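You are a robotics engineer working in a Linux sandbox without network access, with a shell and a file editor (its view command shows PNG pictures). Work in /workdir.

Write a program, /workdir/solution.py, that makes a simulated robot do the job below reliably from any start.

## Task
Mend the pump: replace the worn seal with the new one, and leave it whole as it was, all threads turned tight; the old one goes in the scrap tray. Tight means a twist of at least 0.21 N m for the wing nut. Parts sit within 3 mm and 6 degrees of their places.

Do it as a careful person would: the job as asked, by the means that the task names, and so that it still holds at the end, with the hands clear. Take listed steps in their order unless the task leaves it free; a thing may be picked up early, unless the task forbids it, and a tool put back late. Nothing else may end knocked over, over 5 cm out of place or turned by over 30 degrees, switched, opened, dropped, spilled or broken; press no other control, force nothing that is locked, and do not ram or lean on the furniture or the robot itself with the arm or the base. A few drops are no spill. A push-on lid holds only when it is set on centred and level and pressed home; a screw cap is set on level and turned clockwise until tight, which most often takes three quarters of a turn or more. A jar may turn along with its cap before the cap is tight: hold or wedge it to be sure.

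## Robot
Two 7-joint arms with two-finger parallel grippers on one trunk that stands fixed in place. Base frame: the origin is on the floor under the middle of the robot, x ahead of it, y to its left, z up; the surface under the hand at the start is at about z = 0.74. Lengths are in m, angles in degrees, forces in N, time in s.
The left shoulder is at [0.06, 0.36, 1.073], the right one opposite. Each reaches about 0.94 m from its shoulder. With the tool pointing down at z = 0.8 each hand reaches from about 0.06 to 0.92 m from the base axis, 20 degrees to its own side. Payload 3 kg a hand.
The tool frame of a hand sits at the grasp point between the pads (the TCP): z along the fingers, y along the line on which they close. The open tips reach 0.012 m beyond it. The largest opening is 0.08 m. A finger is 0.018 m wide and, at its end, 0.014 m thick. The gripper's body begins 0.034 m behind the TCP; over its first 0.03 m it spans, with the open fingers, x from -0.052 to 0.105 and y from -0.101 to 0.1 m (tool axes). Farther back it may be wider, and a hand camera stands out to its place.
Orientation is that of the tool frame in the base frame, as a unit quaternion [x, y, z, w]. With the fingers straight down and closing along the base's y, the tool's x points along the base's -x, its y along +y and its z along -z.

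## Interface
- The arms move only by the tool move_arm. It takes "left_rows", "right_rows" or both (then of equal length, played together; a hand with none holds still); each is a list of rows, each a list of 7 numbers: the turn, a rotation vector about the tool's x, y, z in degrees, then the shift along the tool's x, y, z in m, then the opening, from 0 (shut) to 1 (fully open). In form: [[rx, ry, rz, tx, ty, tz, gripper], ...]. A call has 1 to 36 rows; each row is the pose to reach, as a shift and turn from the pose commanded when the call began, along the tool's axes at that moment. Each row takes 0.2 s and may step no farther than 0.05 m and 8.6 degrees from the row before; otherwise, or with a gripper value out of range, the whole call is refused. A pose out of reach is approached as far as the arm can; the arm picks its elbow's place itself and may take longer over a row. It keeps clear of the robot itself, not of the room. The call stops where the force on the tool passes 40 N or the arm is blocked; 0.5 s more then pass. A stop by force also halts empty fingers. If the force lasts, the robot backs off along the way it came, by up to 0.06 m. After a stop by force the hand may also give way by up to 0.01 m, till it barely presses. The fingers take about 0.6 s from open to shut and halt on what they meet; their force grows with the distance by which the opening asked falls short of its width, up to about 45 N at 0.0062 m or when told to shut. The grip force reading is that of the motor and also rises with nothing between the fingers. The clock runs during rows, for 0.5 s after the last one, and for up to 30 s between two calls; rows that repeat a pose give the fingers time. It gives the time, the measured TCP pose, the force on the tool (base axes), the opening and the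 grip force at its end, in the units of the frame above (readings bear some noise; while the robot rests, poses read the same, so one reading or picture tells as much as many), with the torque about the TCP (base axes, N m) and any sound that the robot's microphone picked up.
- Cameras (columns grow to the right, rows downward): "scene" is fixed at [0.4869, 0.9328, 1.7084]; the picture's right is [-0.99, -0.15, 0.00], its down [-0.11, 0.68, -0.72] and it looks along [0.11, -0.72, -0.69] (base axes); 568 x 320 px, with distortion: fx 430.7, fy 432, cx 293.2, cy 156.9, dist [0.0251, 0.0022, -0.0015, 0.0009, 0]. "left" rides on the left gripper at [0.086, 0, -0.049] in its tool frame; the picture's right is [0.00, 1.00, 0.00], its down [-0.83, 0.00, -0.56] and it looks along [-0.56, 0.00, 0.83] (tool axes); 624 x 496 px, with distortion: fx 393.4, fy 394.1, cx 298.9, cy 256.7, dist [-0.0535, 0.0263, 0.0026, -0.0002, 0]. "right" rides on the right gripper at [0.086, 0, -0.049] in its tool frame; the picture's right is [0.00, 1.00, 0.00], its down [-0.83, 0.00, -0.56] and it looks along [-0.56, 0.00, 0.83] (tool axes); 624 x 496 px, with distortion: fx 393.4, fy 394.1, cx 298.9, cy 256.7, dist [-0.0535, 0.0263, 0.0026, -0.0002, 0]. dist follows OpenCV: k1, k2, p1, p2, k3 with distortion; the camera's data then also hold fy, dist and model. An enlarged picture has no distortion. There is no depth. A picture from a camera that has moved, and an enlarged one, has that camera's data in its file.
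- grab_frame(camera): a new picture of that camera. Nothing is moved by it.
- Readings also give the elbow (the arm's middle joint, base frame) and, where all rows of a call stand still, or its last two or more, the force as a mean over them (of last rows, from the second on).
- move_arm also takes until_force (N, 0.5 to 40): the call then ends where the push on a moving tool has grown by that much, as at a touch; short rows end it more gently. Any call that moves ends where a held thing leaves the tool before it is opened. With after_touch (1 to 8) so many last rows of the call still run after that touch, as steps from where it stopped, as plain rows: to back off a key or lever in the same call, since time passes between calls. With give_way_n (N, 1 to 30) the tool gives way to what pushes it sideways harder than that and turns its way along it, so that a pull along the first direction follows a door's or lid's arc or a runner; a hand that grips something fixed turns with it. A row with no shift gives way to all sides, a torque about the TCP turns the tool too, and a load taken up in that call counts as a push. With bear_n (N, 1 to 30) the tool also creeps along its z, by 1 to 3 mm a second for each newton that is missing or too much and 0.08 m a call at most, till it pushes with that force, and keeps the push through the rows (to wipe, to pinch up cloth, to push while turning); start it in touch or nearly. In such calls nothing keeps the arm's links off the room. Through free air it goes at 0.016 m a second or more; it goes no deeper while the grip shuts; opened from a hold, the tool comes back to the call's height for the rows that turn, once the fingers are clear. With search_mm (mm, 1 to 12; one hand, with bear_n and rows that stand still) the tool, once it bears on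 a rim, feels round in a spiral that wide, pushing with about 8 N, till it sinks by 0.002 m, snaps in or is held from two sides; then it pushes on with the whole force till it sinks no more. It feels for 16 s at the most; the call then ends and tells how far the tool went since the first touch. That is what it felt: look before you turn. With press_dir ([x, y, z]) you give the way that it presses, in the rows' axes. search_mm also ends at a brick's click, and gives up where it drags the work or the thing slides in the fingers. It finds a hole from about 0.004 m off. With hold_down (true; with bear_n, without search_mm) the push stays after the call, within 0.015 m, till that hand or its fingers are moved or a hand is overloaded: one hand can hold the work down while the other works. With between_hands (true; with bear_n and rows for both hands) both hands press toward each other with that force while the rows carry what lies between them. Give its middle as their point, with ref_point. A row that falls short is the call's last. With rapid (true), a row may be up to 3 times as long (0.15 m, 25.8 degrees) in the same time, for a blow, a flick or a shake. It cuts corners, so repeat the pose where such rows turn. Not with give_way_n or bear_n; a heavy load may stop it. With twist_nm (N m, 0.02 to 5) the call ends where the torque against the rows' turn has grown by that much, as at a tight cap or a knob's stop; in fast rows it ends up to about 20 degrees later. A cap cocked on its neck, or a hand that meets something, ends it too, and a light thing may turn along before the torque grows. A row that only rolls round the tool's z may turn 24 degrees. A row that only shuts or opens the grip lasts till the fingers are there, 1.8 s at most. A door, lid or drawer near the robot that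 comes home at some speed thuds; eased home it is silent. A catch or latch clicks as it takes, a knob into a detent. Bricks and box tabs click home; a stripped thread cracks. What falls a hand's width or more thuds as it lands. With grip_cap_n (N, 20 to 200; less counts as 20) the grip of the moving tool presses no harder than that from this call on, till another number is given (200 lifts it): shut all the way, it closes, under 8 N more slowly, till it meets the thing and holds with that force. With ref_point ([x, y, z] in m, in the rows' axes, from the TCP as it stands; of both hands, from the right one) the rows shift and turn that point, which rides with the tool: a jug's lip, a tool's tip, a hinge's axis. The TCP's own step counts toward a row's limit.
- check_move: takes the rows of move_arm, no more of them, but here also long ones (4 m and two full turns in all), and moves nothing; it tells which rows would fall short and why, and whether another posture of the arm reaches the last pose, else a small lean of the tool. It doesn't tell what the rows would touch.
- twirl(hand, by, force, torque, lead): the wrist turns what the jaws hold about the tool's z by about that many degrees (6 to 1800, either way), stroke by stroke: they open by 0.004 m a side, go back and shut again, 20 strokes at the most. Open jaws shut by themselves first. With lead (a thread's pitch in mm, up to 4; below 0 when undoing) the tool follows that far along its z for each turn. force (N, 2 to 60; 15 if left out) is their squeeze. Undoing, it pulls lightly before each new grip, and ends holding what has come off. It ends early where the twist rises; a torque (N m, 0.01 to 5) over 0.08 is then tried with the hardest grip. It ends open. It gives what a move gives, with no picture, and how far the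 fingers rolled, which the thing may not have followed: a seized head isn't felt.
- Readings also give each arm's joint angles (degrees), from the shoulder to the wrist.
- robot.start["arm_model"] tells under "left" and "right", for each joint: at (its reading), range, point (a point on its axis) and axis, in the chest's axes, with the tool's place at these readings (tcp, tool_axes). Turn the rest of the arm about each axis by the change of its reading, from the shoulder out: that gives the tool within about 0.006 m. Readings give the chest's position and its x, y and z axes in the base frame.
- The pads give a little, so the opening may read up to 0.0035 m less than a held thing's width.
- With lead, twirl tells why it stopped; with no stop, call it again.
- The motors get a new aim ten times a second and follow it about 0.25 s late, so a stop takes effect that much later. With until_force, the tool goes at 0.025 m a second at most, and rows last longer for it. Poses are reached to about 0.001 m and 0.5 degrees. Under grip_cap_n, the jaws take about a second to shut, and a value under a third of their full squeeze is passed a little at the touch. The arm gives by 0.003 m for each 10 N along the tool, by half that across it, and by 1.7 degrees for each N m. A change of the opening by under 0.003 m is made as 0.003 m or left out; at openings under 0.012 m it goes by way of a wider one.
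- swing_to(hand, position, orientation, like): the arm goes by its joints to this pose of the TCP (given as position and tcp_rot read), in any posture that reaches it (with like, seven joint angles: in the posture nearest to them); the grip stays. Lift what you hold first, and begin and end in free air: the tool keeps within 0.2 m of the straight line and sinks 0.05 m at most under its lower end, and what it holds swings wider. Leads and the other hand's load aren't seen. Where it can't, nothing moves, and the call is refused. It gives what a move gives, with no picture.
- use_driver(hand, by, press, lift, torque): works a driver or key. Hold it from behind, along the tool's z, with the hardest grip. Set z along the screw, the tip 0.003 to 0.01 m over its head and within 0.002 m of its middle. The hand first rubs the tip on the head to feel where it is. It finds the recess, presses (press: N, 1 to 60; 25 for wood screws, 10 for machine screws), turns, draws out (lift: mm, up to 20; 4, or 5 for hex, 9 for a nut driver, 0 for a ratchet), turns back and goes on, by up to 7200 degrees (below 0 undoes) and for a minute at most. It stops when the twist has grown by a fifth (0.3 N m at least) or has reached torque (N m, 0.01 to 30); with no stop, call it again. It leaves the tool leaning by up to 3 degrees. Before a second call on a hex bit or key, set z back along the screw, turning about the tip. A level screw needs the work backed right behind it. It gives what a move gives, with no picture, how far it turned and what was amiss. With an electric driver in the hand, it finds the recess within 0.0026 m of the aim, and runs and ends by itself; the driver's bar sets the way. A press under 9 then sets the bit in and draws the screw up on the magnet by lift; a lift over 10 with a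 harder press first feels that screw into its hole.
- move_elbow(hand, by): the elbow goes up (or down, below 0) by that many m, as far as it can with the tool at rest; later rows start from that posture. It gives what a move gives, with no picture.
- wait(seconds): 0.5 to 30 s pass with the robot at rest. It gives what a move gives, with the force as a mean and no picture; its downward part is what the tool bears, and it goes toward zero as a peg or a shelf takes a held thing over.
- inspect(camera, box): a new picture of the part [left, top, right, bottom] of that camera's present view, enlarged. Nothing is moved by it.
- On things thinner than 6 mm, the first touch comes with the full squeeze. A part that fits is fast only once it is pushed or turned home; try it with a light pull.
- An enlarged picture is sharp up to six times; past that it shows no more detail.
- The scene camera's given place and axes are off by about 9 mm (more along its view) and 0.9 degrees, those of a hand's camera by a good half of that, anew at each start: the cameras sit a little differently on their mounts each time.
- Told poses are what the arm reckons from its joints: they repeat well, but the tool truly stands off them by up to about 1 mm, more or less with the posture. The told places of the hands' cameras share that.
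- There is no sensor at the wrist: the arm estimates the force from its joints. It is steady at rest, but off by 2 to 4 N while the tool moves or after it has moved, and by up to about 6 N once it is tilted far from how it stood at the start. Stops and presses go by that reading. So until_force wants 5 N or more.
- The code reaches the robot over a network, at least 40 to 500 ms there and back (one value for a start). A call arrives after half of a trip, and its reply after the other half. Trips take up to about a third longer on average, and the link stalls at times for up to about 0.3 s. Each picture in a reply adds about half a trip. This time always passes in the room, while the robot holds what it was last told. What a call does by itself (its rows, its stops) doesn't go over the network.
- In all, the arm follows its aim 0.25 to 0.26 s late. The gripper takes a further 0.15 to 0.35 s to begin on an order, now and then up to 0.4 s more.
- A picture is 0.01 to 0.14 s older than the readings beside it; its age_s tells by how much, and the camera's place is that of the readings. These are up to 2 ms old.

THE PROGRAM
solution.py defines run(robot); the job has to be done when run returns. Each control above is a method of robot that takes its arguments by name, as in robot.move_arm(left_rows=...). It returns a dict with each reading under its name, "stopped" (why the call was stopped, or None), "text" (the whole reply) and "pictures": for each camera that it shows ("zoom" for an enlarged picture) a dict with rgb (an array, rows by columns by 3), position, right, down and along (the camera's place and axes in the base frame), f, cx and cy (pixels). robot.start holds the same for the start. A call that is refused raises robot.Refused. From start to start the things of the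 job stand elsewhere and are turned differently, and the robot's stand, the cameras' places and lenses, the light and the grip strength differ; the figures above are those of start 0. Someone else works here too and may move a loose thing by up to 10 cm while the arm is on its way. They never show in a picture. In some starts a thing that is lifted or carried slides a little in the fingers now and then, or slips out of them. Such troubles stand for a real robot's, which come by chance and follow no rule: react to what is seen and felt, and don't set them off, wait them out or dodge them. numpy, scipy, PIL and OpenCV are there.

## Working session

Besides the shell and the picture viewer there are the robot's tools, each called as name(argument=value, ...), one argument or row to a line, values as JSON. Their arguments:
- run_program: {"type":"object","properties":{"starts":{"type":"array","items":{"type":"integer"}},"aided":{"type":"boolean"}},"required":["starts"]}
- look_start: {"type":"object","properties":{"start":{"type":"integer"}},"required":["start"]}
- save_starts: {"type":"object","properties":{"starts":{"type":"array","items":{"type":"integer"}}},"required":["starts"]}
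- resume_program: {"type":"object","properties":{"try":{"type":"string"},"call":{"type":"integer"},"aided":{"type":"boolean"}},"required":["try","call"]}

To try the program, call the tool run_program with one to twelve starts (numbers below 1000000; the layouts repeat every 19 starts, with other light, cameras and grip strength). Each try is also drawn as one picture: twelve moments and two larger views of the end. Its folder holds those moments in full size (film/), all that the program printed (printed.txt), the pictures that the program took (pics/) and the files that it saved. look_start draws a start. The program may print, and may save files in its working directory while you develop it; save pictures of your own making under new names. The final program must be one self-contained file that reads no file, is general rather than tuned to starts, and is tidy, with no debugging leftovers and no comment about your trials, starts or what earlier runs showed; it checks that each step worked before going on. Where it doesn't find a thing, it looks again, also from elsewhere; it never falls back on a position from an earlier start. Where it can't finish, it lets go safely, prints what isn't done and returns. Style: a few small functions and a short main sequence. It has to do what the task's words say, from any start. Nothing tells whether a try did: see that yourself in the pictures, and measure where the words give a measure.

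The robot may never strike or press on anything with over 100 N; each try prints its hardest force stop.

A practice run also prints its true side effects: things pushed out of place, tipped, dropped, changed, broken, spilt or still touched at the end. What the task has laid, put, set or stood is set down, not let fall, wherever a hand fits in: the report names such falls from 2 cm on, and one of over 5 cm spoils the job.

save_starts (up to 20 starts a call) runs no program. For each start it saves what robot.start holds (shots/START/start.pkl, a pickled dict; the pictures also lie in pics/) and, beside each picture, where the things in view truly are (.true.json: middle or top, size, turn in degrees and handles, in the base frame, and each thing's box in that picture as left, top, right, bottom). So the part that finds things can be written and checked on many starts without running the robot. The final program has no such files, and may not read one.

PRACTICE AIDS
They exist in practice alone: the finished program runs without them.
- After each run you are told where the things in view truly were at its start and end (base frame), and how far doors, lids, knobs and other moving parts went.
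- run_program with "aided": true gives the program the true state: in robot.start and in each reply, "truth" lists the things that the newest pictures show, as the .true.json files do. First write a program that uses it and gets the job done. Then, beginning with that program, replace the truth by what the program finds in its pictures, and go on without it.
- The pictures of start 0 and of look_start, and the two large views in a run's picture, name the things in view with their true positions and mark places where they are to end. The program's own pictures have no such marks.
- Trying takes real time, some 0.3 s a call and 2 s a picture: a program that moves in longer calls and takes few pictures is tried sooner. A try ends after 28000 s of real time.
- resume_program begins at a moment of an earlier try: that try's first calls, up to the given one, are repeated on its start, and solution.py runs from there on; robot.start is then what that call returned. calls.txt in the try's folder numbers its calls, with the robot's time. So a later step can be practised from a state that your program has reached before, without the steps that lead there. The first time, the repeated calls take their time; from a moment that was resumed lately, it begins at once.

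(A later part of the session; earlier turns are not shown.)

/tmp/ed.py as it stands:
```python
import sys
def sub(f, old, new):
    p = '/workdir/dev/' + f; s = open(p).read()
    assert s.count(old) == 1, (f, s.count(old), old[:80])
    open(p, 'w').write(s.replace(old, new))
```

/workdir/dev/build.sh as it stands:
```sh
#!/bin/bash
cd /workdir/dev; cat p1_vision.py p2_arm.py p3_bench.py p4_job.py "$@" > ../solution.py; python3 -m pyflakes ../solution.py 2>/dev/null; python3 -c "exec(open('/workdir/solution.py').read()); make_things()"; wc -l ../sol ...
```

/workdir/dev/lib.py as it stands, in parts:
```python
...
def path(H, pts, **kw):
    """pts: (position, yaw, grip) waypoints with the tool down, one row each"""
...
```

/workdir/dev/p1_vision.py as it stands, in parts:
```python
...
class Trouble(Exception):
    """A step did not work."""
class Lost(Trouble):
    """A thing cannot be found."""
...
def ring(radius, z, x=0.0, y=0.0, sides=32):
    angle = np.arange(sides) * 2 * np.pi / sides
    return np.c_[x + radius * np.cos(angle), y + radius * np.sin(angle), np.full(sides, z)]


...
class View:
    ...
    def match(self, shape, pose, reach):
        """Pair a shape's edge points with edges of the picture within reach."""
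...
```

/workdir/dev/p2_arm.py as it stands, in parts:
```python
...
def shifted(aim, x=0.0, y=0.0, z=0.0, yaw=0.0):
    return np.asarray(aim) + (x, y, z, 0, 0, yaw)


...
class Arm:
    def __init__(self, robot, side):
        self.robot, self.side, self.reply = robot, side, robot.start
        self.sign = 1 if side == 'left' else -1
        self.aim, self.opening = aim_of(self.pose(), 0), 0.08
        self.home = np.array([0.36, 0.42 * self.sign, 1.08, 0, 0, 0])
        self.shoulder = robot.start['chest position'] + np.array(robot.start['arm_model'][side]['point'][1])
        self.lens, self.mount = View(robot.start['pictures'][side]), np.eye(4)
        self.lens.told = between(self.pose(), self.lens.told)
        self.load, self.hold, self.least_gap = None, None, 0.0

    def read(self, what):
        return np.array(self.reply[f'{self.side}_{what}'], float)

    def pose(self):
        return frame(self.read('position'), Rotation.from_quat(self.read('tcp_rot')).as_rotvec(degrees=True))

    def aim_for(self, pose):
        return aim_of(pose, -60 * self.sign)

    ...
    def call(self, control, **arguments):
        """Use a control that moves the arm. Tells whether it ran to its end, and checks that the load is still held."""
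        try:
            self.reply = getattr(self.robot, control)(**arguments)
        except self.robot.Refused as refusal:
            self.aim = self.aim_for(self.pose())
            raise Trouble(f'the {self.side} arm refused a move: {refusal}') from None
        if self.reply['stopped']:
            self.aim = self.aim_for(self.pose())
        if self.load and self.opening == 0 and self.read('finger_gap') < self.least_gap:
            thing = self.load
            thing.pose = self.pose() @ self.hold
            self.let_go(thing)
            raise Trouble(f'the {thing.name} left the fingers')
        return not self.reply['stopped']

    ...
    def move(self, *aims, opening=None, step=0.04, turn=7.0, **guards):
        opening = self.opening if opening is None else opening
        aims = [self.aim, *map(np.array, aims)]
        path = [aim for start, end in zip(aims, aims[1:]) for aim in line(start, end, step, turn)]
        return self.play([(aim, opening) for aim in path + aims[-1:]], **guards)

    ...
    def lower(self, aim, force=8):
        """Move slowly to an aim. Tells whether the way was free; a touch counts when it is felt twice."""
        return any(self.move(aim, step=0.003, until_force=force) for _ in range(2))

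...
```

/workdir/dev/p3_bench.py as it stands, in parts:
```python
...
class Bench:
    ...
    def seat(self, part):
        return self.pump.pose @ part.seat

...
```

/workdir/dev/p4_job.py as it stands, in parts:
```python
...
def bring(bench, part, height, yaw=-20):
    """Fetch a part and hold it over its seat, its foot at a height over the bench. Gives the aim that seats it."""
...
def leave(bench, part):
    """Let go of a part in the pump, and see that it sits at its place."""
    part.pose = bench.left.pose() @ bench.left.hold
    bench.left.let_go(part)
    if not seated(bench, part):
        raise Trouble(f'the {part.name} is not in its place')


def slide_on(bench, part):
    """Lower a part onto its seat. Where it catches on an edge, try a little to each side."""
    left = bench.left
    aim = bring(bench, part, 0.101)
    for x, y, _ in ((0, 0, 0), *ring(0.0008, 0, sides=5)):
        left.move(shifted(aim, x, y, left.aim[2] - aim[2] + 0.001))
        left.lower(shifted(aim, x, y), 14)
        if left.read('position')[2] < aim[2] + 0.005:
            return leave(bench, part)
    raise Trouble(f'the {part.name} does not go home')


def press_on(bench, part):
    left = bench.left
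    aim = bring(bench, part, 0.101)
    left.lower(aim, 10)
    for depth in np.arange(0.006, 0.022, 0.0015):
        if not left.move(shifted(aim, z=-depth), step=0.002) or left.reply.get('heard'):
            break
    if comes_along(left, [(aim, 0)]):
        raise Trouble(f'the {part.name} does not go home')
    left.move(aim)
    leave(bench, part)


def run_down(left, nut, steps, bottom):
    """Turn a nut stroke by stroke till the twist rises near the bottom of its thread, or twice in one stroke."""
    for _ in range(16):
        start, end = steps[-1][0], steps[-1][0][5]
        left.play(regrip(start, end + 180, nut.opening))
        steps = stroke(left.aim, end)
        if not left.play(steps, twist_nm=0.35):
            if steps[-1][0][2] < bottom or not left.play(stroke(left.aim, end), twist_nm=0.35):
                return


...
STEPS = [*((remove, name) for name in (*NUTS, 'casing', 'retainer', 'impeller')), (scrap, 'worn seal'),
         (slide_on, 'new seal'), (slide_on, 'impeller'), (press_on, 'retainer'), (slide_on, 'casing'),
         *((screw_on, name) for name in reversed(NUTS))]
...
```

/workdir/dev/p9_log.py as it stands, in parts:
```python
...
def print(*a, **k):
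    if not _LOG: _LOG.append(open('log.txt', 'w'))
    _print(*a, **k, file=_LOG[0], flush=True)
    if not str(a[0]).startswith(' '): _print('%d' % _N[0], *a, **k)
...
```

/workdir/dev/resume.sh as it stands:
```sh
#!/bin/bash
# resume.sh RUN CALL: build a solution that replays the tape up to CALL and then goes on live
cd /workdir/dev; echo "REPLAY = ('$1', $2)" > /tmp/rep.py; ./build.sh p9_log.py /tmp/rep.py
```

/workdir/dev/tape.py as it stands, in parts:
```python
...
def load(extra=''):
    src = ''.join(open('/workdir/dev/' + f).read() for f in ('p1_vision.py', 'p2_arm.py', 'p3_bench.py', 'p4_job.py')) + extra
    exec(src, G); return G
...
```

```bash
cd /workdir/runs; cat > /tmp/slide.py <<'EOF'
import glob,re,numpy as np,collections
D=collections.defaultdict(list)
for d in sorted(glob.glob('/workdir/runs/04[2-9]*_start*')+glob.glob('/workdir/runs/05*_start*')):
    try: L=open(d+'/log.txt').read().split('\n')
    except: continue
    name=None;seq=[]
    for i,l in enumerate(L):
        m=re.match(r'\s+\d+ held (.*) agree',l)
        if m: name=m[1]
        m=re.match(r'\s+(\d+) \d+s l (\S*) n\d+ \[([^\]]*)\]',l)
        if m and m[2]=='settle<bring': z0=float(m[3].split()[2])
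        if m and m[2]=='lower<slide_on': seq.append(float(m[3].split()[2])-z0)
        if m and m[2].startswith('grip<let_go') and seq: D[name].append((d[14:],np.round(np.array(seq)*1000,1))); seq=[]
for k,v in D.items():
    print(k,len(v),np.sort([s[-1] for _,s in v]))
    print([ (r,list(s)) for r,s in v if len(s)>1])
EOF
python3 /tmp/slide.py; sed -n 175,240p /workdir/dev/p1_vision.py
```

```text
new seal 53 [-52.7 -52.5 -52.5 -52.5 -52.4 -52.4 -52.4 -52.4 -52.3 -52.2 -52.2 -52.2
 -52.2 -52.1 -52.1 -52.1 -52.1 -52.  -52.  -52.  -52.  -51.9 -51.9 -51.9
 -51.9 -51.9 -51.9 -51.8 -51.8 -51.8 -51.7 -51.7 -51.7 -51.7 -51.7 -51.6
 -51.6 -51.6 -51.6 -51.6 -51.5 -51.5 -51.5 -51.4 -51.4 -51.3 -51.3 -51.1
 -51.  -51.  -50.6 -50.5 -39.1]
[('042_start405', [np.float64(-39.0), np.float64(-39.1)]), ('047_start427', [np.float64(-51.9), np.float64(-51.8)]), ('048_start432', [np.float64(-39.7), np.float64(-52.1)]), ('050_start445', [np.float64(-39.0), np.float64(-51.8)])]
impeller 50 [-38.8 -38.7 -38.5 -38.4 -38.3 -38.3 -38.3 -38.3 -38.2 -38.2 -38.1 -38.1
 -38.1 -38.1 -38.1 -38.  -38.  -38.  -37.9 -37.9 -37.9 -37.9 -37.9 -37.9
 -37.8 -37.8 -37.8 -37.8 -37.8 -37.8 -37.8 -37.8 -37.7 -37.7 -37.7 -37.7
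 -37.7 -37.6 -37.6 -37.6 -37.6 -37.6 -37.6 -37.6 -37.5 -37.5 -37.5 -37.4
 -37.3 -36.9]
[]
casing 48 [-49.7 -49.4 -49.3 -49.3 -49.2 -49.2 -49.2 -49.2 -49.2 -49.2 -49.1 -49.1
 -48.9 -48.9 -48.9 -48.8 -48.8 -48.8 -48.7 -48.6 -48.6 -48.6 -48.6 -48.6
 -48.6 -48.5 -48.5 -48.5 -48.5 -48.5 -48.5 -48.4 -48.3 -48.3 -48.2 -48.2
 -48.1 -48.1 -48.1 -48.  -48.  -48.  -48.  -48.  -47.8 -47.8 -47.7 -47.6]
[('045_start12', [np.float64(-48.4), np.float64(-48.5)]), ('047_start420', [np.float64(-47.6), np.float64(-47.6)]), ('047_start424', [np.float64(-47.7), np.float64(-48.0)]), ('051_start391', [np.float64(-49.3), np.float64(-49.3)])]
RETAINER = Shape([lathe((9, 0), (9, 11.9), (7.6, 13))], [ring(4.9, 0), ring(9, 8.7)])
BORE = [ring(5.35, z, sides=6) for z in (0, 18)]
IMPELLER = Shape([lathe((22, 3), (22, 6)), lathe((9.5, 6), (9.5, 17.5))], [*BORE, ring(22, 0)],
                 ragged=[lathe((29, 0), (29, 5.3))])
HEXAGON = Shape([], BORE, 0.3, [lathe((9.5, 0), (9.5, 17.5)), lathe((29, 0), (29, 5.3))])
SEAL = Shape([lathe((11, 0), (12, 1), (12, 5)), lathe((12, 10.6), (12, 14))], [ring(6.2, 0), ring(5.3, 14)],
             ragged=[lathe((11.3, 5), (11.3, 10.6))])
TRAY = Shape([], [oblong(55, 44.2, 11, 20), oblong(50.3, 39.5, 6, 0)], 3,
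             [*WALLS, *(wall * (-1, -1, 1) for wall in WALLS), box((-47, 47), (-36, 36), (0, 4))])
LEAFLET = Shape([np.vstack([box((0, 193), (-210, 210), (0,)), box((141,), (-210, 210), (265,))])], spacing=8)

# Weights of log red, green and blue, and a constant, by which a colour is told from the bench's
BLUE, NOT_BLUE, RED, PALE = (-1, 0, 1, -0.45), (1, 0, -1, 0.45), (1, -1, 0, -0.45), (-1, 0, 1, -0.18)


@dataclass(eq=False)
class Thing:
    name: str
    shape: Shape
    symmetry: int = 0         # the least turn that leaves it as it was; 0 where it is round
    tint: tuple = ()          # its colour, where that matters
    patch: tuple = ()         # points of it that have this colour
    seat: np.ndarray = None   # its pose in the pump's frame
    grip: float = 0.0         # the height of the TCP over its foot when it is held
    width: float = 0.0        # the finger gap then
    play: float = 0.011       # how much wider the fingers open around it
    falls: tuple = ()         # the tilt and roll of each way in which it may lie after a fall
    rights: float = 35        # let go at a smaller tilt than this, it tips onto its foot
    pose: np.ndarray = None

    @property
    def opening(self):
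        return self.width + self.play

    @property
    def middle(self):
        return carry(self.pose, self.shape.middle)

    @property
    def bottom(self):
        return carry(self.pose, self.shape.corners)[:, 2].min()

    def distance(self, points):
        return self.shape.distance(carry(np.linalg.inv(self.pose), points))

    def hides(self, points, eye):
        inward = np.linalg.inv(self.pose)
        return self.shape.hides(carry(inward, points), carry(inward, eye))

    def encloses(self, other):
        """Whether another thing would have to be inside this one, and not just on a shaft or stud of it."""
        core = carry(other.pose, other.shape.middle + ring(0.0065, 0, sides=8))
        return self.shape.radius >= other.shape.radius and np.median(self.distance(core)) < 0.0012

    def attitudes(self, askew):
        """Its poses at the origin: those in which it rests on level ground, or those in which it leans on something."""
        slants = product(range(15, 180, 30), range(0, self.symmetry or 1, 45))
        for tilt, roll in slants if askew else ((0, 0), *self.falls):
            pose = frame(turn=(tilt, 0, 0)) @ upright(yaw=roll)
            pose[:3, 3] -= (*carry(pose, self.shape.middle * (0, 0, 1))[:2], replace(self, pose=pose).bottom)
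            half = 180 if tilt % 180 else self.symmetry // 2
            yield from (upright(yaw=yaw_of(self.pose) + turn) @ pose for turn in range(-half, half + 1, 10 + 5 * askew))


def make_things():
    seal = dict(patch=ring(9, 13, sides=6), seat=upright(z=0.049), grip=0.0165, width=0.0223, falls=[(90, 0)])
```

```bash
cd /workdir/runs; grep -h -o -E "l [a-z_<]+ n[0-9]+ .* gap [0-9.]+ [a-z][a-z ,;]*" 04[2-9]*/log.txt 05*/log.txt | sed -E 's/ n[0-9]+ .* gap [0-9.]+ / : /' | sed -E 's/stopped in row.*//' | grep -v ": $" | sort | uniq -c | sort -rn | head -30
cd /workdir/dev; mkdir -p old/v51; cp p[1-4]*.py old/v51/
cat > /tmp/e.py <<'EOF'
exec(open('/tmp/ed.py').read())
sub('p4_job.py', '''def press_on(bench, part):
    left = bench.left
    aim = bring(bench, part, 0.101)
    left.lower(aim, 10)
    for depth in np.arange(0.006, 0.022, 0.0015):
        if not left.move(shifted(aim, z=-depth), step=0.002) or left.reply.get('heard'):
            break
''', '''def press_on(bench, part):
    left = bench.left
    aim = bring(bench, part, 0.101)
    calm = left.read('wrist_force')
    left.lower(aim, 10)
    for _ in range(16):
        push = left.read('wrist_force') - calm
        if not left.move(shifted(left.aim, *(0.0001 * push[:2] + (0.0003, -0.0001)), -0.001), step=0.002) or left.reply.get('heard'):
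            break
    raise Lost('test')
''')
EOF
python3 /tmp/e.py; ./resume.sh 051_start391 208
```

```text
     58 l lift<pull_off : pop 
     47 l press_on<persist : snap 
1411 ../solution.py
```

```bash
cd /workdir/dev; sed -i 's/\*(0.0001 \* push\[:2\] + (0.0003, -0.0001)), -0.001)/*0.00015 * push[:2], -0.001)/; s/    raise Lost(.test.)/    left.let_go(part); raise Lost("test")/' p4_job.py; ./resume.sh 051_start391 208
```

```text
1411 ../solution.py
```

resume_program(
  try="runs/051_start391",
  call=208,
  aided=true,
)

```text
start 391: the program ran to its end; ended at 606 s after 22 calls; force stops 0; side effects: none; picture: runs/052_start391/film.png
truly, at the start (base frame, m): new seal middle [0.657, 0.157, 0.747], turned 103.0 degrees; three eared casing middle [0.726, 0.01, 0.823], turned -90.0 degrees; wing nut middle [0.776, 0.01, 0.826], turned -90.0 degrees; wing nut middle [0.703, 0.056, 0.826], turned -90.0 degrees; wing nut middle [0.703, -0.036, 0.826], turned -90.0 degrees; scrap top [0.601, -0.11, 0.744], turned -14.0 degrees; scrap tray middle [0.601, -0.11, 0.751], turned -14.0 degrees
truly, at the end (base frame, m): new seal middle [0.725, 0.01, 0.796], turned 96.0 degrees; vaned impeller middle [0.725, 0.01, 0.812], turned -90.0 degrees; three eared casing middle [0.506, 0.25, 0.771], turned -92.0 degrees; impeller retainer middle [0.725, 0.01, 0.83], turned -96.0 degrees; wing nut middle [0.724, 0.19, 0.748], turned -20.0 degrees; wing nut middle [0.545, 0.049, 0.748], turned -20.0 degrees; wing nut middle [0.505, -0.01, 0.748], turned -20.0 degrees; worn seal middle [0.601, -0.114, 0.751], turned -88.0 degrees; scrap top [0.601, -0.11, 0.744], turned -14.0 degrees
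228 Stopped because test. Not done: press_on retainer; slide_on casing; screw_on wing nut 3; screw_on wing nut 2; screw_on wing nut 1
```

```bash
cd /workdir/runs; sed -n '/^  208 /,$p' 052_start391/log.txt | cut -c1-200
```

```text
  208 swing err [0.3 0.1 0. ] 
  209 580s l lower<press_on n8 [0.7246 0.0094 0.8413] [ -0.1   0.1 -20.1] F [0.0, 0.5, 0.4] Tz 0.04 gap 0.0165  stopped in row 8 (left hand): the force on the tool changed by as much as was asked; the
  210 581s l lower<press_on n3 [0.7248 0.0096 0.838 ] [ -0.1   0.  -20.1] F [-0.6, 1.6, 2.1] Tz 0.07 gap 0.0165  
  211 582s l press_on<persist n2 [0.7248 0.0096 0.8379] [ -0.1   0.  -20.1] F [-1.4, 2.0, 4.3] Tz 0.07 gap 0.0165  
  212 583s l press_on<persist n2 [0.7248 0.0096 0.8379] [ -0.1   0.  -20.1] F [-2.2, 2.5, 6.1] Tz 0.07 gap 0.0165  
  213 584s l press_on<persist n2 [0.7248 0.0097 0.8379] [ -0.1  -0.1 -20.1] F [-1.2, 0.9, 7.1] Tz 0.08 gap 0.0165  
  214 585s l press_on<persist n2 [0.7249 0.0098 0.8379] [ -0.1  -0.1 -20.1] F [-2.0, 1.3, 8.6] Tz 0.08 gap 0.0165  
  215 586s l press_on<persist n2 [0.7248 0.0098 0.8379] [ -0.2  -0.2 -20.1] F [-0.4, 1.5, 9.9] Tz 0.07 gap 0.0165  
  216 587s l press_on<persist n2 [0.7248 0.0098 0.8379] [ -0.2  -0.2 -20. ] F [-1.3, 2.1, 11.6] Tz 0.07 gap 0.0165  
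  217 588s l press_on<persist n2 [0.7248 0.0098 0.8378] [ -0.2  -0.2 -20. ] F [-2.0, 2.5, 13.2] Tz 0.07 gap 0.0165  
  218 589s l press_on<persist n2 [0.7248 0.0099 0.8378] [ -0.3  -0.3 -20. ] F [-1.3, 1.1, 14.4] Tz 0.07 gap 0.0165  
  219 590s l press_on<persist n2 [0.7248 0.0099 0.8378] [ -0.3  -0.3 -20. ] F [-2.1, 1.4, 16.1] Tz 0.07 gap 0.0165  
  220 591s l press_on<persist n2 [0.7248 0.0099 0.8378] [ -0.3  -0.3 -20. ] F [-2.9, 1.9, 17.8] Tz 0.07 gap 0.0165  
  221 592s l press_on<persist n2 [0.7248 0.0099 0.8378] [ -0.3  -0.5 -20.1] F [-1.2, 2.2, 19.0] Tz 0.07 gap 0.0165  
  222 593s l press_on<persist n2 [0.7247 0.01   0.8377] [ -0.5  -0.6 -20.1] F [-0.3, 0.8, 20.2] Tz 0.07 gap 0.0165  
  223 594s l press_on<persist n2 [0.7248 0.01   0.8377] [ -0.3  -0.5 -20.1] F [-2.6, 3.0, 22.5] Tz 0.07 gap 0.0165  
  224 595s l press_on<persist n2 [0.7248 0.01   0.8377] [ -0.5  -0.6 -20.1] F [-1.7, 1.5, 23.7] Tz 0.08 gap 0.0165  
  225 596s l press_on<persist n2 [0.7248 0.01   0.8376] [ -0.5  -0.7 -20.1] F [-2.5, 1.9, 25.3] Tz 0.07 gap 0.0165  
  226 597s l press_on<persist n2 [0.7247 0.0101 0.8376] [ -0.6  -0.7 -20.1] F [-1.4, 0.2, 26.3] Tz 0.07 gap 0.0165  
  227 599s l grip<let_go n2 [0.7254 0.0102 0.8367] [ -0.6  -0.7 -20.1] F [0.2, 1.3, 0.3] Tz -0.18 gap 0.0275  
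  228 600s l let_go<press_on n3 [0.722  0.012  0.8708] [ -0.3  -0.2 -20.1] F [0.7, 0.7, 0.2] Tz -0.1 gap 0.0275  
Stopped because test. Not done: press_on retainer; slide_on casing; screw_on wing nut 3; screw_on wing nut 2; screw_on wing nut 1
  229 605s l travel<withdraw n18 [0.3593 0.4193 1.0802] [ 0.2 -0.2 -0.1] F [-0.1, 0.0, -0.5] Tz -0.14 gap 0.0275  
  230 606s r travel<withdraw n4 [ 0.3599 -0.4195  1.08  ] [0.2 0.  0.2] F [-0.4, 1.5, 0.2] Tz -0.01 gap 0.0801  
```

```bash
cd /workdir/dev; cp old/v51/p4_job.py p4_job.py; cat > /tmp/e.py <<'EOF'
exec(open('/tmp/ed.py').read())
s=open('p4_job.py').read()
a=s.index('def slide_on(bench, part):'); b=s.index('def run_down(')
s=s[:a]+'''def ease_on(bench, part):
    """Lower a part onto its seat. Where it catches on an edge, try a little to each side."""
    left = bench.left
    aim = bring(bench, part, 0.101)
    for x, y, _ in ((0, 0, 0), *ring(0.0008, 0, sides=5)):
        left.move(shifted(aim, x, y, left.aim[2] - aim[2] + 0.001))
        left.lower(shifted(aim, x, y), 14)
        if left.read('position')[2] < aim[2] + 0.004:
            return
    raise Trouble(f'the {part.name} does not go down to its seat')


def slide_on(bench, part):
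    ease_on(bench, part)
    leave(bench, part)


def press_on(bench, part):
    """Push a part onto its seat, harder and harder, till it is heard to snap home."""
    left = bench.left
    left.sounds.clear()
    ease_on(bench, part)
    aim = left.aim
    for depth in np.arange(0.004, 0.024, 0.0015):
        if 'snap' in left.sounds or not left.move(shifted(aim, z=-depth), step=0.002):
            break
    left.move(aim)
    if 'snap' not in left.sounds:
        raise Trouble(f'the {part.name} does not snap home')
    leave(bench, part)


'''+s[b:]
open('p4_job.py','w').write(s)
sub('p2_arm.py', '''        self.load, self.hold, self.least_gap = None, None, 0.0
''', '''        self.load, self.hold, self.least_gap, self.sounds = None, None, 0.0, set()
''')
sub('p2_arm.py', '''        if self.reply['stopped']:
            self.aim = self.aim_for(self.pose())
        if self.load and''', '''        self.sounds.update(re.findall(r'\\w+', self.reply.get('heard') or ''))
        if self.reply['stopped']:
            self.aim = self.aim_for(self.pose())
        if self.load and''')
EOF
python3 - <<'EOF'
import sys; sys.path.insert(0,'/workdir/dev')
import pickle,glob,collections
C=collections.Counter()
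for d in sorted(glob.glob('/workdir/runs/04[7-9]_start*')+glob.glob('/workdir/runs/05[01]_start*')):
    try:
        with open(d+'/log.pkl','rb') as f:
            while True:
                n,k,r=pickle.load(f)
                if 'heard' in r: C[(n,repr(r['heard']))]+=1
    except EOFError: pass
    except FileNotFoundError: pass
print(C)
EOF
```

```text
Counter({('move_arm', "'pop'"): 38, ('move_arm', "'snap'"): 30, ('move_arm', "'thud'"): 7})
```

```bash
cd /workdir/dev; python3 - <<'EOF'
s=open('/tmp/e.py').read()
s=s.replace("left.sounds.clear()","left.sounds = ''").replace("0.0, set()","0.0, \\'\\'").replace("""self.sounds.update(re.findall(r'\\\\w+', self.reply.get('heard') or ''))""","""self.sounds += self.reply.get('heard') or \\'\\'""")
open('/tmp/e.py','w').write(s)
EOF
python3 /tmp/e.py; diff old/v51/p2_arm.py p2_arm.py; diff old/v51/p4_job.py p4_job.py; sed -n 238,436p p1_vision.py
```

```text
60c60
<         self.load, self.hold, self.least_gap = None, None, 0.0
---
>         self.load, self.hold, self.least_gap, self.sounds = None, None, 0.0, ''
96a97
>         self.sounds += self.reply.get('heard') or ''
233c233
< def slide_on(bench, part):
---
> def ease_on(bench, part):
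240,242c240,247
<         if left.read('position')[2] < aim[2] + 0.005:
<             return leave(bench, part)
<     raise Trouble(f'the {part.name} does not go home')
---
>         if left.read('position')[2] < aim[2] + 0.004:
>             return
>     raise Trouble(f'the {part.name} does not go down to its seat')
> 
> 
> def slide_on(bench, part):
>     ease_on(bench, part)
>     leave(bench, part)
245a251
>     """Push a part onto its seat, harder and harder, till it is heard to snap home."""
247,250c253,257
<     aim = bring(bench, part, 0.101)
<     left.lower(aim, 10)
<     for depth in np.arange(0.006, 0.022, 0.0015):
<         if not left.move(shifted(aim, z=-depth), step=0.002) or left.reply.get('heard'):
---
>     left.sounds = ''
>     ease_on(bench, part)
>     aim = left.aim
>     for depth in np.arange(0.004, 0.024, 0.0015):
>         if 'snap' in left.sounds or not left.move(shifted(aim, z=-depth), step=0.002):
252,253d258
<     if comes_along(left, [(aim, 0)]):
<         raise Trouble(f'the {part.name} does not go home')
254a260,261
>     if 'snap' not in left.sounds:
>         raise Trouble(f'the {part.name} does not snap home')

def make_things():
    seal = dict(patch=ring(9, 13, sides=6), seat=upright(z=0.049), grip=0.0165, width=0.0223, falls=[(90, 0)])
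    things = [
        Thing('pump', BARE_PUMP, 360, BLUE, ring(28, 78, sides=8)),
        Thing('leaflet', LEAFLET, 120, PALE, box((70,), (-120, -40, 40, 120), (130,))),
        Thing('tray', TRAY, 180, RED, ring(25, 12, sides=6)),
        Thing('casing', COVER, 360, BLUE, ring(28, 26, sides=8), upright(z=0.052), 0.050, 0.0335),
        Thing('retainer', RETAINER, seat=upright(z=0.082), grip=0.0145, width=0.0167, falls=[(90, 0), (180, 0)]),
        Thing('impeller', IMPELLER, 60, seat=upright(z=0.063), grip=0.0215, width=0.0182,
              falls=[(15, 0), (180, 0)], rights=78),
        Thing('worn seal', SEAL, tint=NOT_BLUE, **seal),
        Thing('new seal', SEAL, tint=BLUE, **seal)]
    things += [Thing(f'wing nut {n + 1}', NUT, 180, seat=upright(x / 1000, y / 1000, 0.078), grip=0.014, width=0.011,
                     play=0.0055, falls=[(90, 20), (90, -20), (120, 0), (180, 0)]) for n, (x, y) in enumerate(STUDS)]
    return {thing.name: thing for thing in things}


# Seeing

class View:
    """An enlarged picture, with the correction of its camera's place and the things that block it."""

    def __init__(self, picture, mount=np.eye(4), blockers=()):
        self.told = frame(picture['position'], Rotation.from_matrix(
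            np.c_[picture['right'], picture['down'], picture['along']]).as_rotvec(degrees=True))
        self.mount, self.blockers = mount, [replace(thing) for thing in blockers]
        self.f, self.centre = picture['f'], np.array([picture['cx'], picture['cy']])
        self.log = np.log(np.asarray(picture['rgb'], np.float32) + 12)

    def eye(self, pose=np.eye(4)):
        return between(pose, self.told @ self.mount)[:3, 3]

    def project(self, points, pose=np.eye(4)):
        seen = carry(between(self.told @ self.mount, pose), points)
        return self.centre + self.f * seen[..., :2] / np.maximum(seen[..., 2:], 0.01)

    def scale(self, shape, pose):
        """Pixels to a metre at a thing."""
        return self.f / max(0.03, carry(between(self.told @ self.mount, pose), shape.middle)[2])

    def shows(self, points, pose=np.eye(4)):
        pixels = self.project(points, pose)
        shown = np.all((pixels > 3) & (pixels < np.array(self.log.shape[1::-1]) - 4), axis=-1)
        for other in self.blockers:
            shown[shown] = ~other.hides(carry(pose, points[shown]), self.eye())
        return shown

    def tinted(self, thing, wood, shifts=np.zeros((1, 3))):
        """For each shift of a thing, whether the picture has its colour there."""
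        colours = sample(self.log, self.project(carry(thing.pose, thing.patch / 1000) + shifts[:, None]))
        return np.median((colours - wood) @ thing.tint[:3], axis=1) + thing.tint[3] > 0

    def busy(self, points):
        """Whether the picture has edges of several directions at points, as wood grain has not."""
        corners = sum(cv2.cornerMinEigenVal(plane, 7) for plane in cv2.split(cv2.GaussianBlur(self.log, (0, 0), 1)))
        return sample(cv2.dilate(corners, np.ones((9, 9)))[..., None], self.project(points))[..., 0] > 0.05 ** 2

    def outline(self, shape, pose):
        """A shape's edge points with their pixels and the normals of the edges there."""
        points, along = shape.outline(self.eye(pose))
        pixels = self.project(points, pose)
        step = self.project(points + 1e-4 * along, pose) - pixels
        return points, pixels, step[:, ::-1] * (1, -1) / (np.linalg.norm(step, axis=1, keepdims=True) + 1e-9)

    def directions(self, blur):
        """For each pixel the doubled angle of its edge, as a vector that is short where there is none."""
        image = cv2.GaussianBlur(self.log, (0, 0), max(1.0, blur))
        dy, dx = (slope * max(1.0, blur) for slope in np.gradient(image, axis=(0, 1)))
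        field = np.dstack([(dx * dx - dy * dy).sum(axis=2), (2 * dx * dy).sum(axis=2)])
        return field / ((dx * dx + dy * dy).sum(axis=2, keepdims=True) + 0.003)

    def match(self, shape, pose, reach):
        """Pair a shape's edge points with edges of the picture within reach."""
        points, pixels, normals = self.outline(shape, pose)
        shown = self.shows(points, pose)
        points, pixels, normals = points[shown], pixels[shown], normals[shown]
        reach = max(2.0, reach * self.scale(shape, pose))
        blur, offsets = max(0.8, reach / 8), np.linspace(-reach, reach, 33)
        image = cv2.GaussianBlur(self.log, (0, 0), blur)
        ahead, behind = (sample(image, pixels[:, None] + (offsets[:, None] + shift) * normals[:, None])
                         for shift in (blur, -blur))
        contrast = np.linalg.norm(ahead - behind, axis=2)
        inner = contrast[:, 1:-1]
        strength = ((inner >= contrast[:, :-2]) & (inner > contrast[:, 2:])) * inner / (inner + 0.15)
        each, best = np.arange(len(points)), (strength * np.exp(-1.5 * (offsets[1:-1] / reach) ** 2)).argmax(axis=1)
        before, at, after = (contrast[each, best + k] for k in range(3))
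        fine = np.clip(0.5 * (before - after) / np.minimum(before - 2 * at + after, -1e-6), -1, 1)
        targets = pixels + (offsets[best + 1] + fine * reach / 16)[:, None] * normals
        return points, targets, normals, strength[each, best]

    def agreement(self, shape, pose):
        """How well the picture's edges run along those of a shape: 0 by chance, 1 at best."""
        points, pixels, normals = self.outline(shape, pose)
        shown = self.shows(points, pose)
        field = self.directions(0.00015 * self.scale(shape, pose))
        return (sample(field, pixels[shown]) * doubled(normals[shown])).sum() / max(shown.sum(), 0.4 * len(shown), 1)


def sample(image, pixels):
    flat = np.asarray(pixels, np.float32).reshape(-1, 1, 2)
    parts = [cv2.remap(image, flat[k:k + 30000], None, cv2.INTER_LINEAR, borderMode=cv2.BORDER_REPLICATE)
             for k in range(0, len(flat), 30000)]
    return np.concatenate(parts or [image[:0, :1]]).reshape(*np.shape(pixels)[:-1], image.shape[2])


def doubled(normals):
    return np.c_[normals[:, 0] ** 2 - normals[:, 1] ** 2, 2 * normals[:, 0] * normals[:, 1]]


def agreement(views, thing):
    return np.mean([view.agreement(thing.shape, thing.pose) for view in views])


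def best_pose(view, shape, poses, shifts, step):
    """Of some poses, each moved by all shifts, the one whose outline suits a picture best, with its score."""
    field = view.directions(0.6 * step * view.scale(shape, poses[0]))
    field = np.pad(field[1:-1, 1:-1], ((1, 1), (1, 1), (0, 0)))
    tiles = np.round(shifts / 0.1) @ (1, 1000, 0)
    best = (0.0, poses[0])
    for tile, pose in product(np.unique(tiles), poses):
        some = shifts[tiles == tile]
        points, _, normals = view.outline(shape, frame(some.mean(axis=0)) @ pose)
        stride = len(points) // max(70, 150000 // len(shifts)) + 1
        pixels = view.project(carry(pose, points[::stride]) + some[:, None])
        scores = (sample(field, pixels) * doubled(normals[::stride])).sum(axis=2).mean(axis=1)
        if scores.max() > best[0]:
            best = (scores.max(), frame(some[scores.argmax()]) @ pose)
    return best


def search(view, thing, span, wood=None):
    """The best pose within span of where a thing is thought to be. With the bench's colour given, its own counts."""
    step = min(thing.shape.radius / 14, span / 8)
    shifts = grid(span, step)
    if wood is not None:
        shifts = shifts[view.tinted(thing, wood, shifts)]
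        shifts = shifts[view.shows(thing.middle + shifts)]
    turns = np.arange(-thing.symmetry / 2, thing.symmetry / 2 + 1, 5)
    return best_pose(view, thing.shape, [nudged(thing.pose, turn=(0, 0, turn)) for turn in turns], shifts, step)


def adjust(views, shape, matches, pose, reach, free, calibrate):
    """Move a pose along its free axes, and the camera on its mount if asked, till matched edges meet."""
    mount, sizes = views[0].mount, [view.scale(shape, pose) * reach / 4 for view in views]

    def apply(steps):
        change = np.zeros(6)
        change[list(free)] = steps[:len(free)]
        for view in views if calibrate else ():
            view.mount = mount @ frame(steps[-6:-3] / 1000, steps[-3:])
        return nudged(pose, change[:3] / 1000, change[3:])

    def misfit(steps):
        moved = apply(steps)
        errors = np.concatenate([((view.project(points, moved) - targets) * normals).sum(axis=1) / size
                                 for view, size, (points, targets, normals, _) in zip(views, sizes, matches)])
        weights = np.concatenate([match[3] for match in matches])
        return np.r_[weights * np.sign(errors) * np.sqrt(np.log1p(errors ** 2)), 0.02 * steps]

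    return apply(least_squares(misfit, np.zeros(len(free) + 6 * calibrate), max_nfev=15, diff_step=1e-4).x)


def fit(views, shape, pose, reach, free=(0, 1, 5), calibrate=False):
    """Draw a pose onto the edges in the pictures, from a first reach down to a quarter of it."""
    for share in (1, 0.7, 0.5, 0.35, 0.25):
        matches = [view.match(shape, pose, reach * share) for view in views]
        pose = adjust(views, shape, matches, pose, reach * share, free, calibrate)
    return pose


def evidence(views, thing):
    """How strongly pictures speak for a pose, each allowed a little shift. Many edges count for more than few."""
    poses = [fit([view], thing.shape, thing.pose, 0.001) for view in views]
    return sum(view.agreement(thing.shape, pose) * np.sqrt(len(view.outline(thing.shape, pose)[0]))
               for view, pose in zip(views, poses))


def triangulate(views, thing, span, reach, free, calibrate=False):
    """Find a thing in each of several pictures, and fit one pose to them all."""
    starts = [search(view, replace(thing, symmetry=min(30, thing.symmetry)), span)[1] for view in views]
    matches = [view.match(thing.shape, start, reach) for view, start in zip(views, starts)]
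    pose = adjust(views, thing.shape, matches, thing.pose, 5 * reach, free, calibrate)
    return fit(views, thing.shape, pose, reach, free, calibrate)


def refine(view, thing, pose, free):
    """Fit a thing's place along some axes, and its turn where that shows. Gives the agreement and the pose."""
    turn = (5,) if thing.symmetry or 40 < tilt_of(pose) < 140 else ()
    pose = fit([view], thing.shape, pose, thing.shape.radius / 12, free + turn)
    if thing.shape is IMPELLER:
        pose = pose @ upright(yaw=yaw_of(between(pose, fit([view], HEXAGON, pose, 0.001))))
    return view.agreement(thing.shape, pose), pose


def spot(view, thing, span, wood=None):
    """How well a thing shows within span of where it is thought to be, and its pose there."""
    starts = (search(view, thing, span, wood)[1], thing.pose)
    return max((refine(view, thing, start, (0, 1)) for start in starts[:1 + (wood is None)]), key=lambda find: find[0])
```

```bash
cd /workdir/dev; cat > /tmp/hack.py <<'EOF'
REPLAY = ('051_start391', 208)
_bring = bring
OFF = [(0, 0), (-.0007, 0), (.0007, 0), (0, .0007), (0, -.0007), (-.001, -.0005), (.0014, .0005), (0, 0), (-.0005, .0005), (0, 0), (0, 0), (0, 0), (0, 0)]
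def bring(bench, part, height, yaw=-20):
    aim = _bring(bench, part, height, yaw)
    if part.name == 'retainer':
        o = OFF.pop(0) if OFF else (0, 0); print('offset', o, aim[:3]); return shifted(aim, *o)
    return aim
STEPS[9:] = [(press_on, 'retainer')] * 9
EOF
./build.sh p9_log.py /tmp/hack.py
```

```text
1424 ../solution.py
```

resume_program(
  try="runs/051_start391",
  call=208,
  aided=true,
)

```text
start 391: the program ran to its end; ended at 1099 s after 390 calls; force stops 0; side effects: none; picture: runs/053_start391/film.png
truly, at the start (base frame, m): new seal middle [0.657, 0.157, 0.747], turned 103.0 degrees; three eared casing middle [0.726, 0.01, 0.823], turned -90.0 degrees; wing nut middle [0.776, 0.01, 0.826], turned -90.0 degrees; wing nut middle [0.703, 0.056, 0.826], turned -90.0 degrees; wing nut middle [0.703, -0.036, 0.826], turned -90.0 degrees; scrap top [0.601, -0.11, 0.744], turned -14.0 degrees; scrap tray middle [0.601, -0.11, 0.751], turned -14.0 degrees
truly, at the end (base frame, m): new seal middle [0.725, 0.01, 0.796], turned 96.0 degrees; vaned impeller middle [0.725, 0.01, 0.812], turned -90.0 degrees; three eared casing middle [0.506, 0.25, 0.771], turned -92.0 degrees; impeller retainer middle [0.725, 0.01, 0.828], turned -87.0 degrees; wing nut middle [0.724, 0.19, 0.748], turned -20.0 degrees; wing nut middle [0.545, 0.049, 0.748], turned -20.0 degrees; wing nut middle [0.505, -0.01, 0.748], turned -20.0 degrees; worn seal middle [0.601, -0.114, 0.751], turned -88.0 degrees; scrap top [0.601, -0.11, 0.744], turned -14.0 degrees
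208 offset (0, 0) [0.7245 0.0096 0.8366]
250 offset (-0.0007, 0) [0.7246 0.0098 0.8367]
288 offset (0.0007, 0) [0.7245 0.0096 0.8366]
335 offset (0, 0.0007) [0.7245 0.0096 0.8363]
373 offset (0, -0.0007) [0.7245 0.0096 0.8362]
415 offset (-0.001, -0.0005) [0.7245 0.0096 0.8359]
455 offset (0.0014, 0.0005) [0.7245 0.0097 0.8365]
467 Trying again: the retainer does not go down to its seat
488 found retainer [545. 110. 746.] tilt 0 in 16 calls TRUE [0.545, 0.11, 0.747] yaw -88.0 tilt 0
499 offset (0, 0) [0.7245 0.0097 0.8366]
538 offset (-0.0005, 0.0005) [0.7245 0.0097 0.8362]
577 offset (0, 0) [0.7245 0.0096 0.8365]
596 The pump is mended and the worn seal is in the tray.
```

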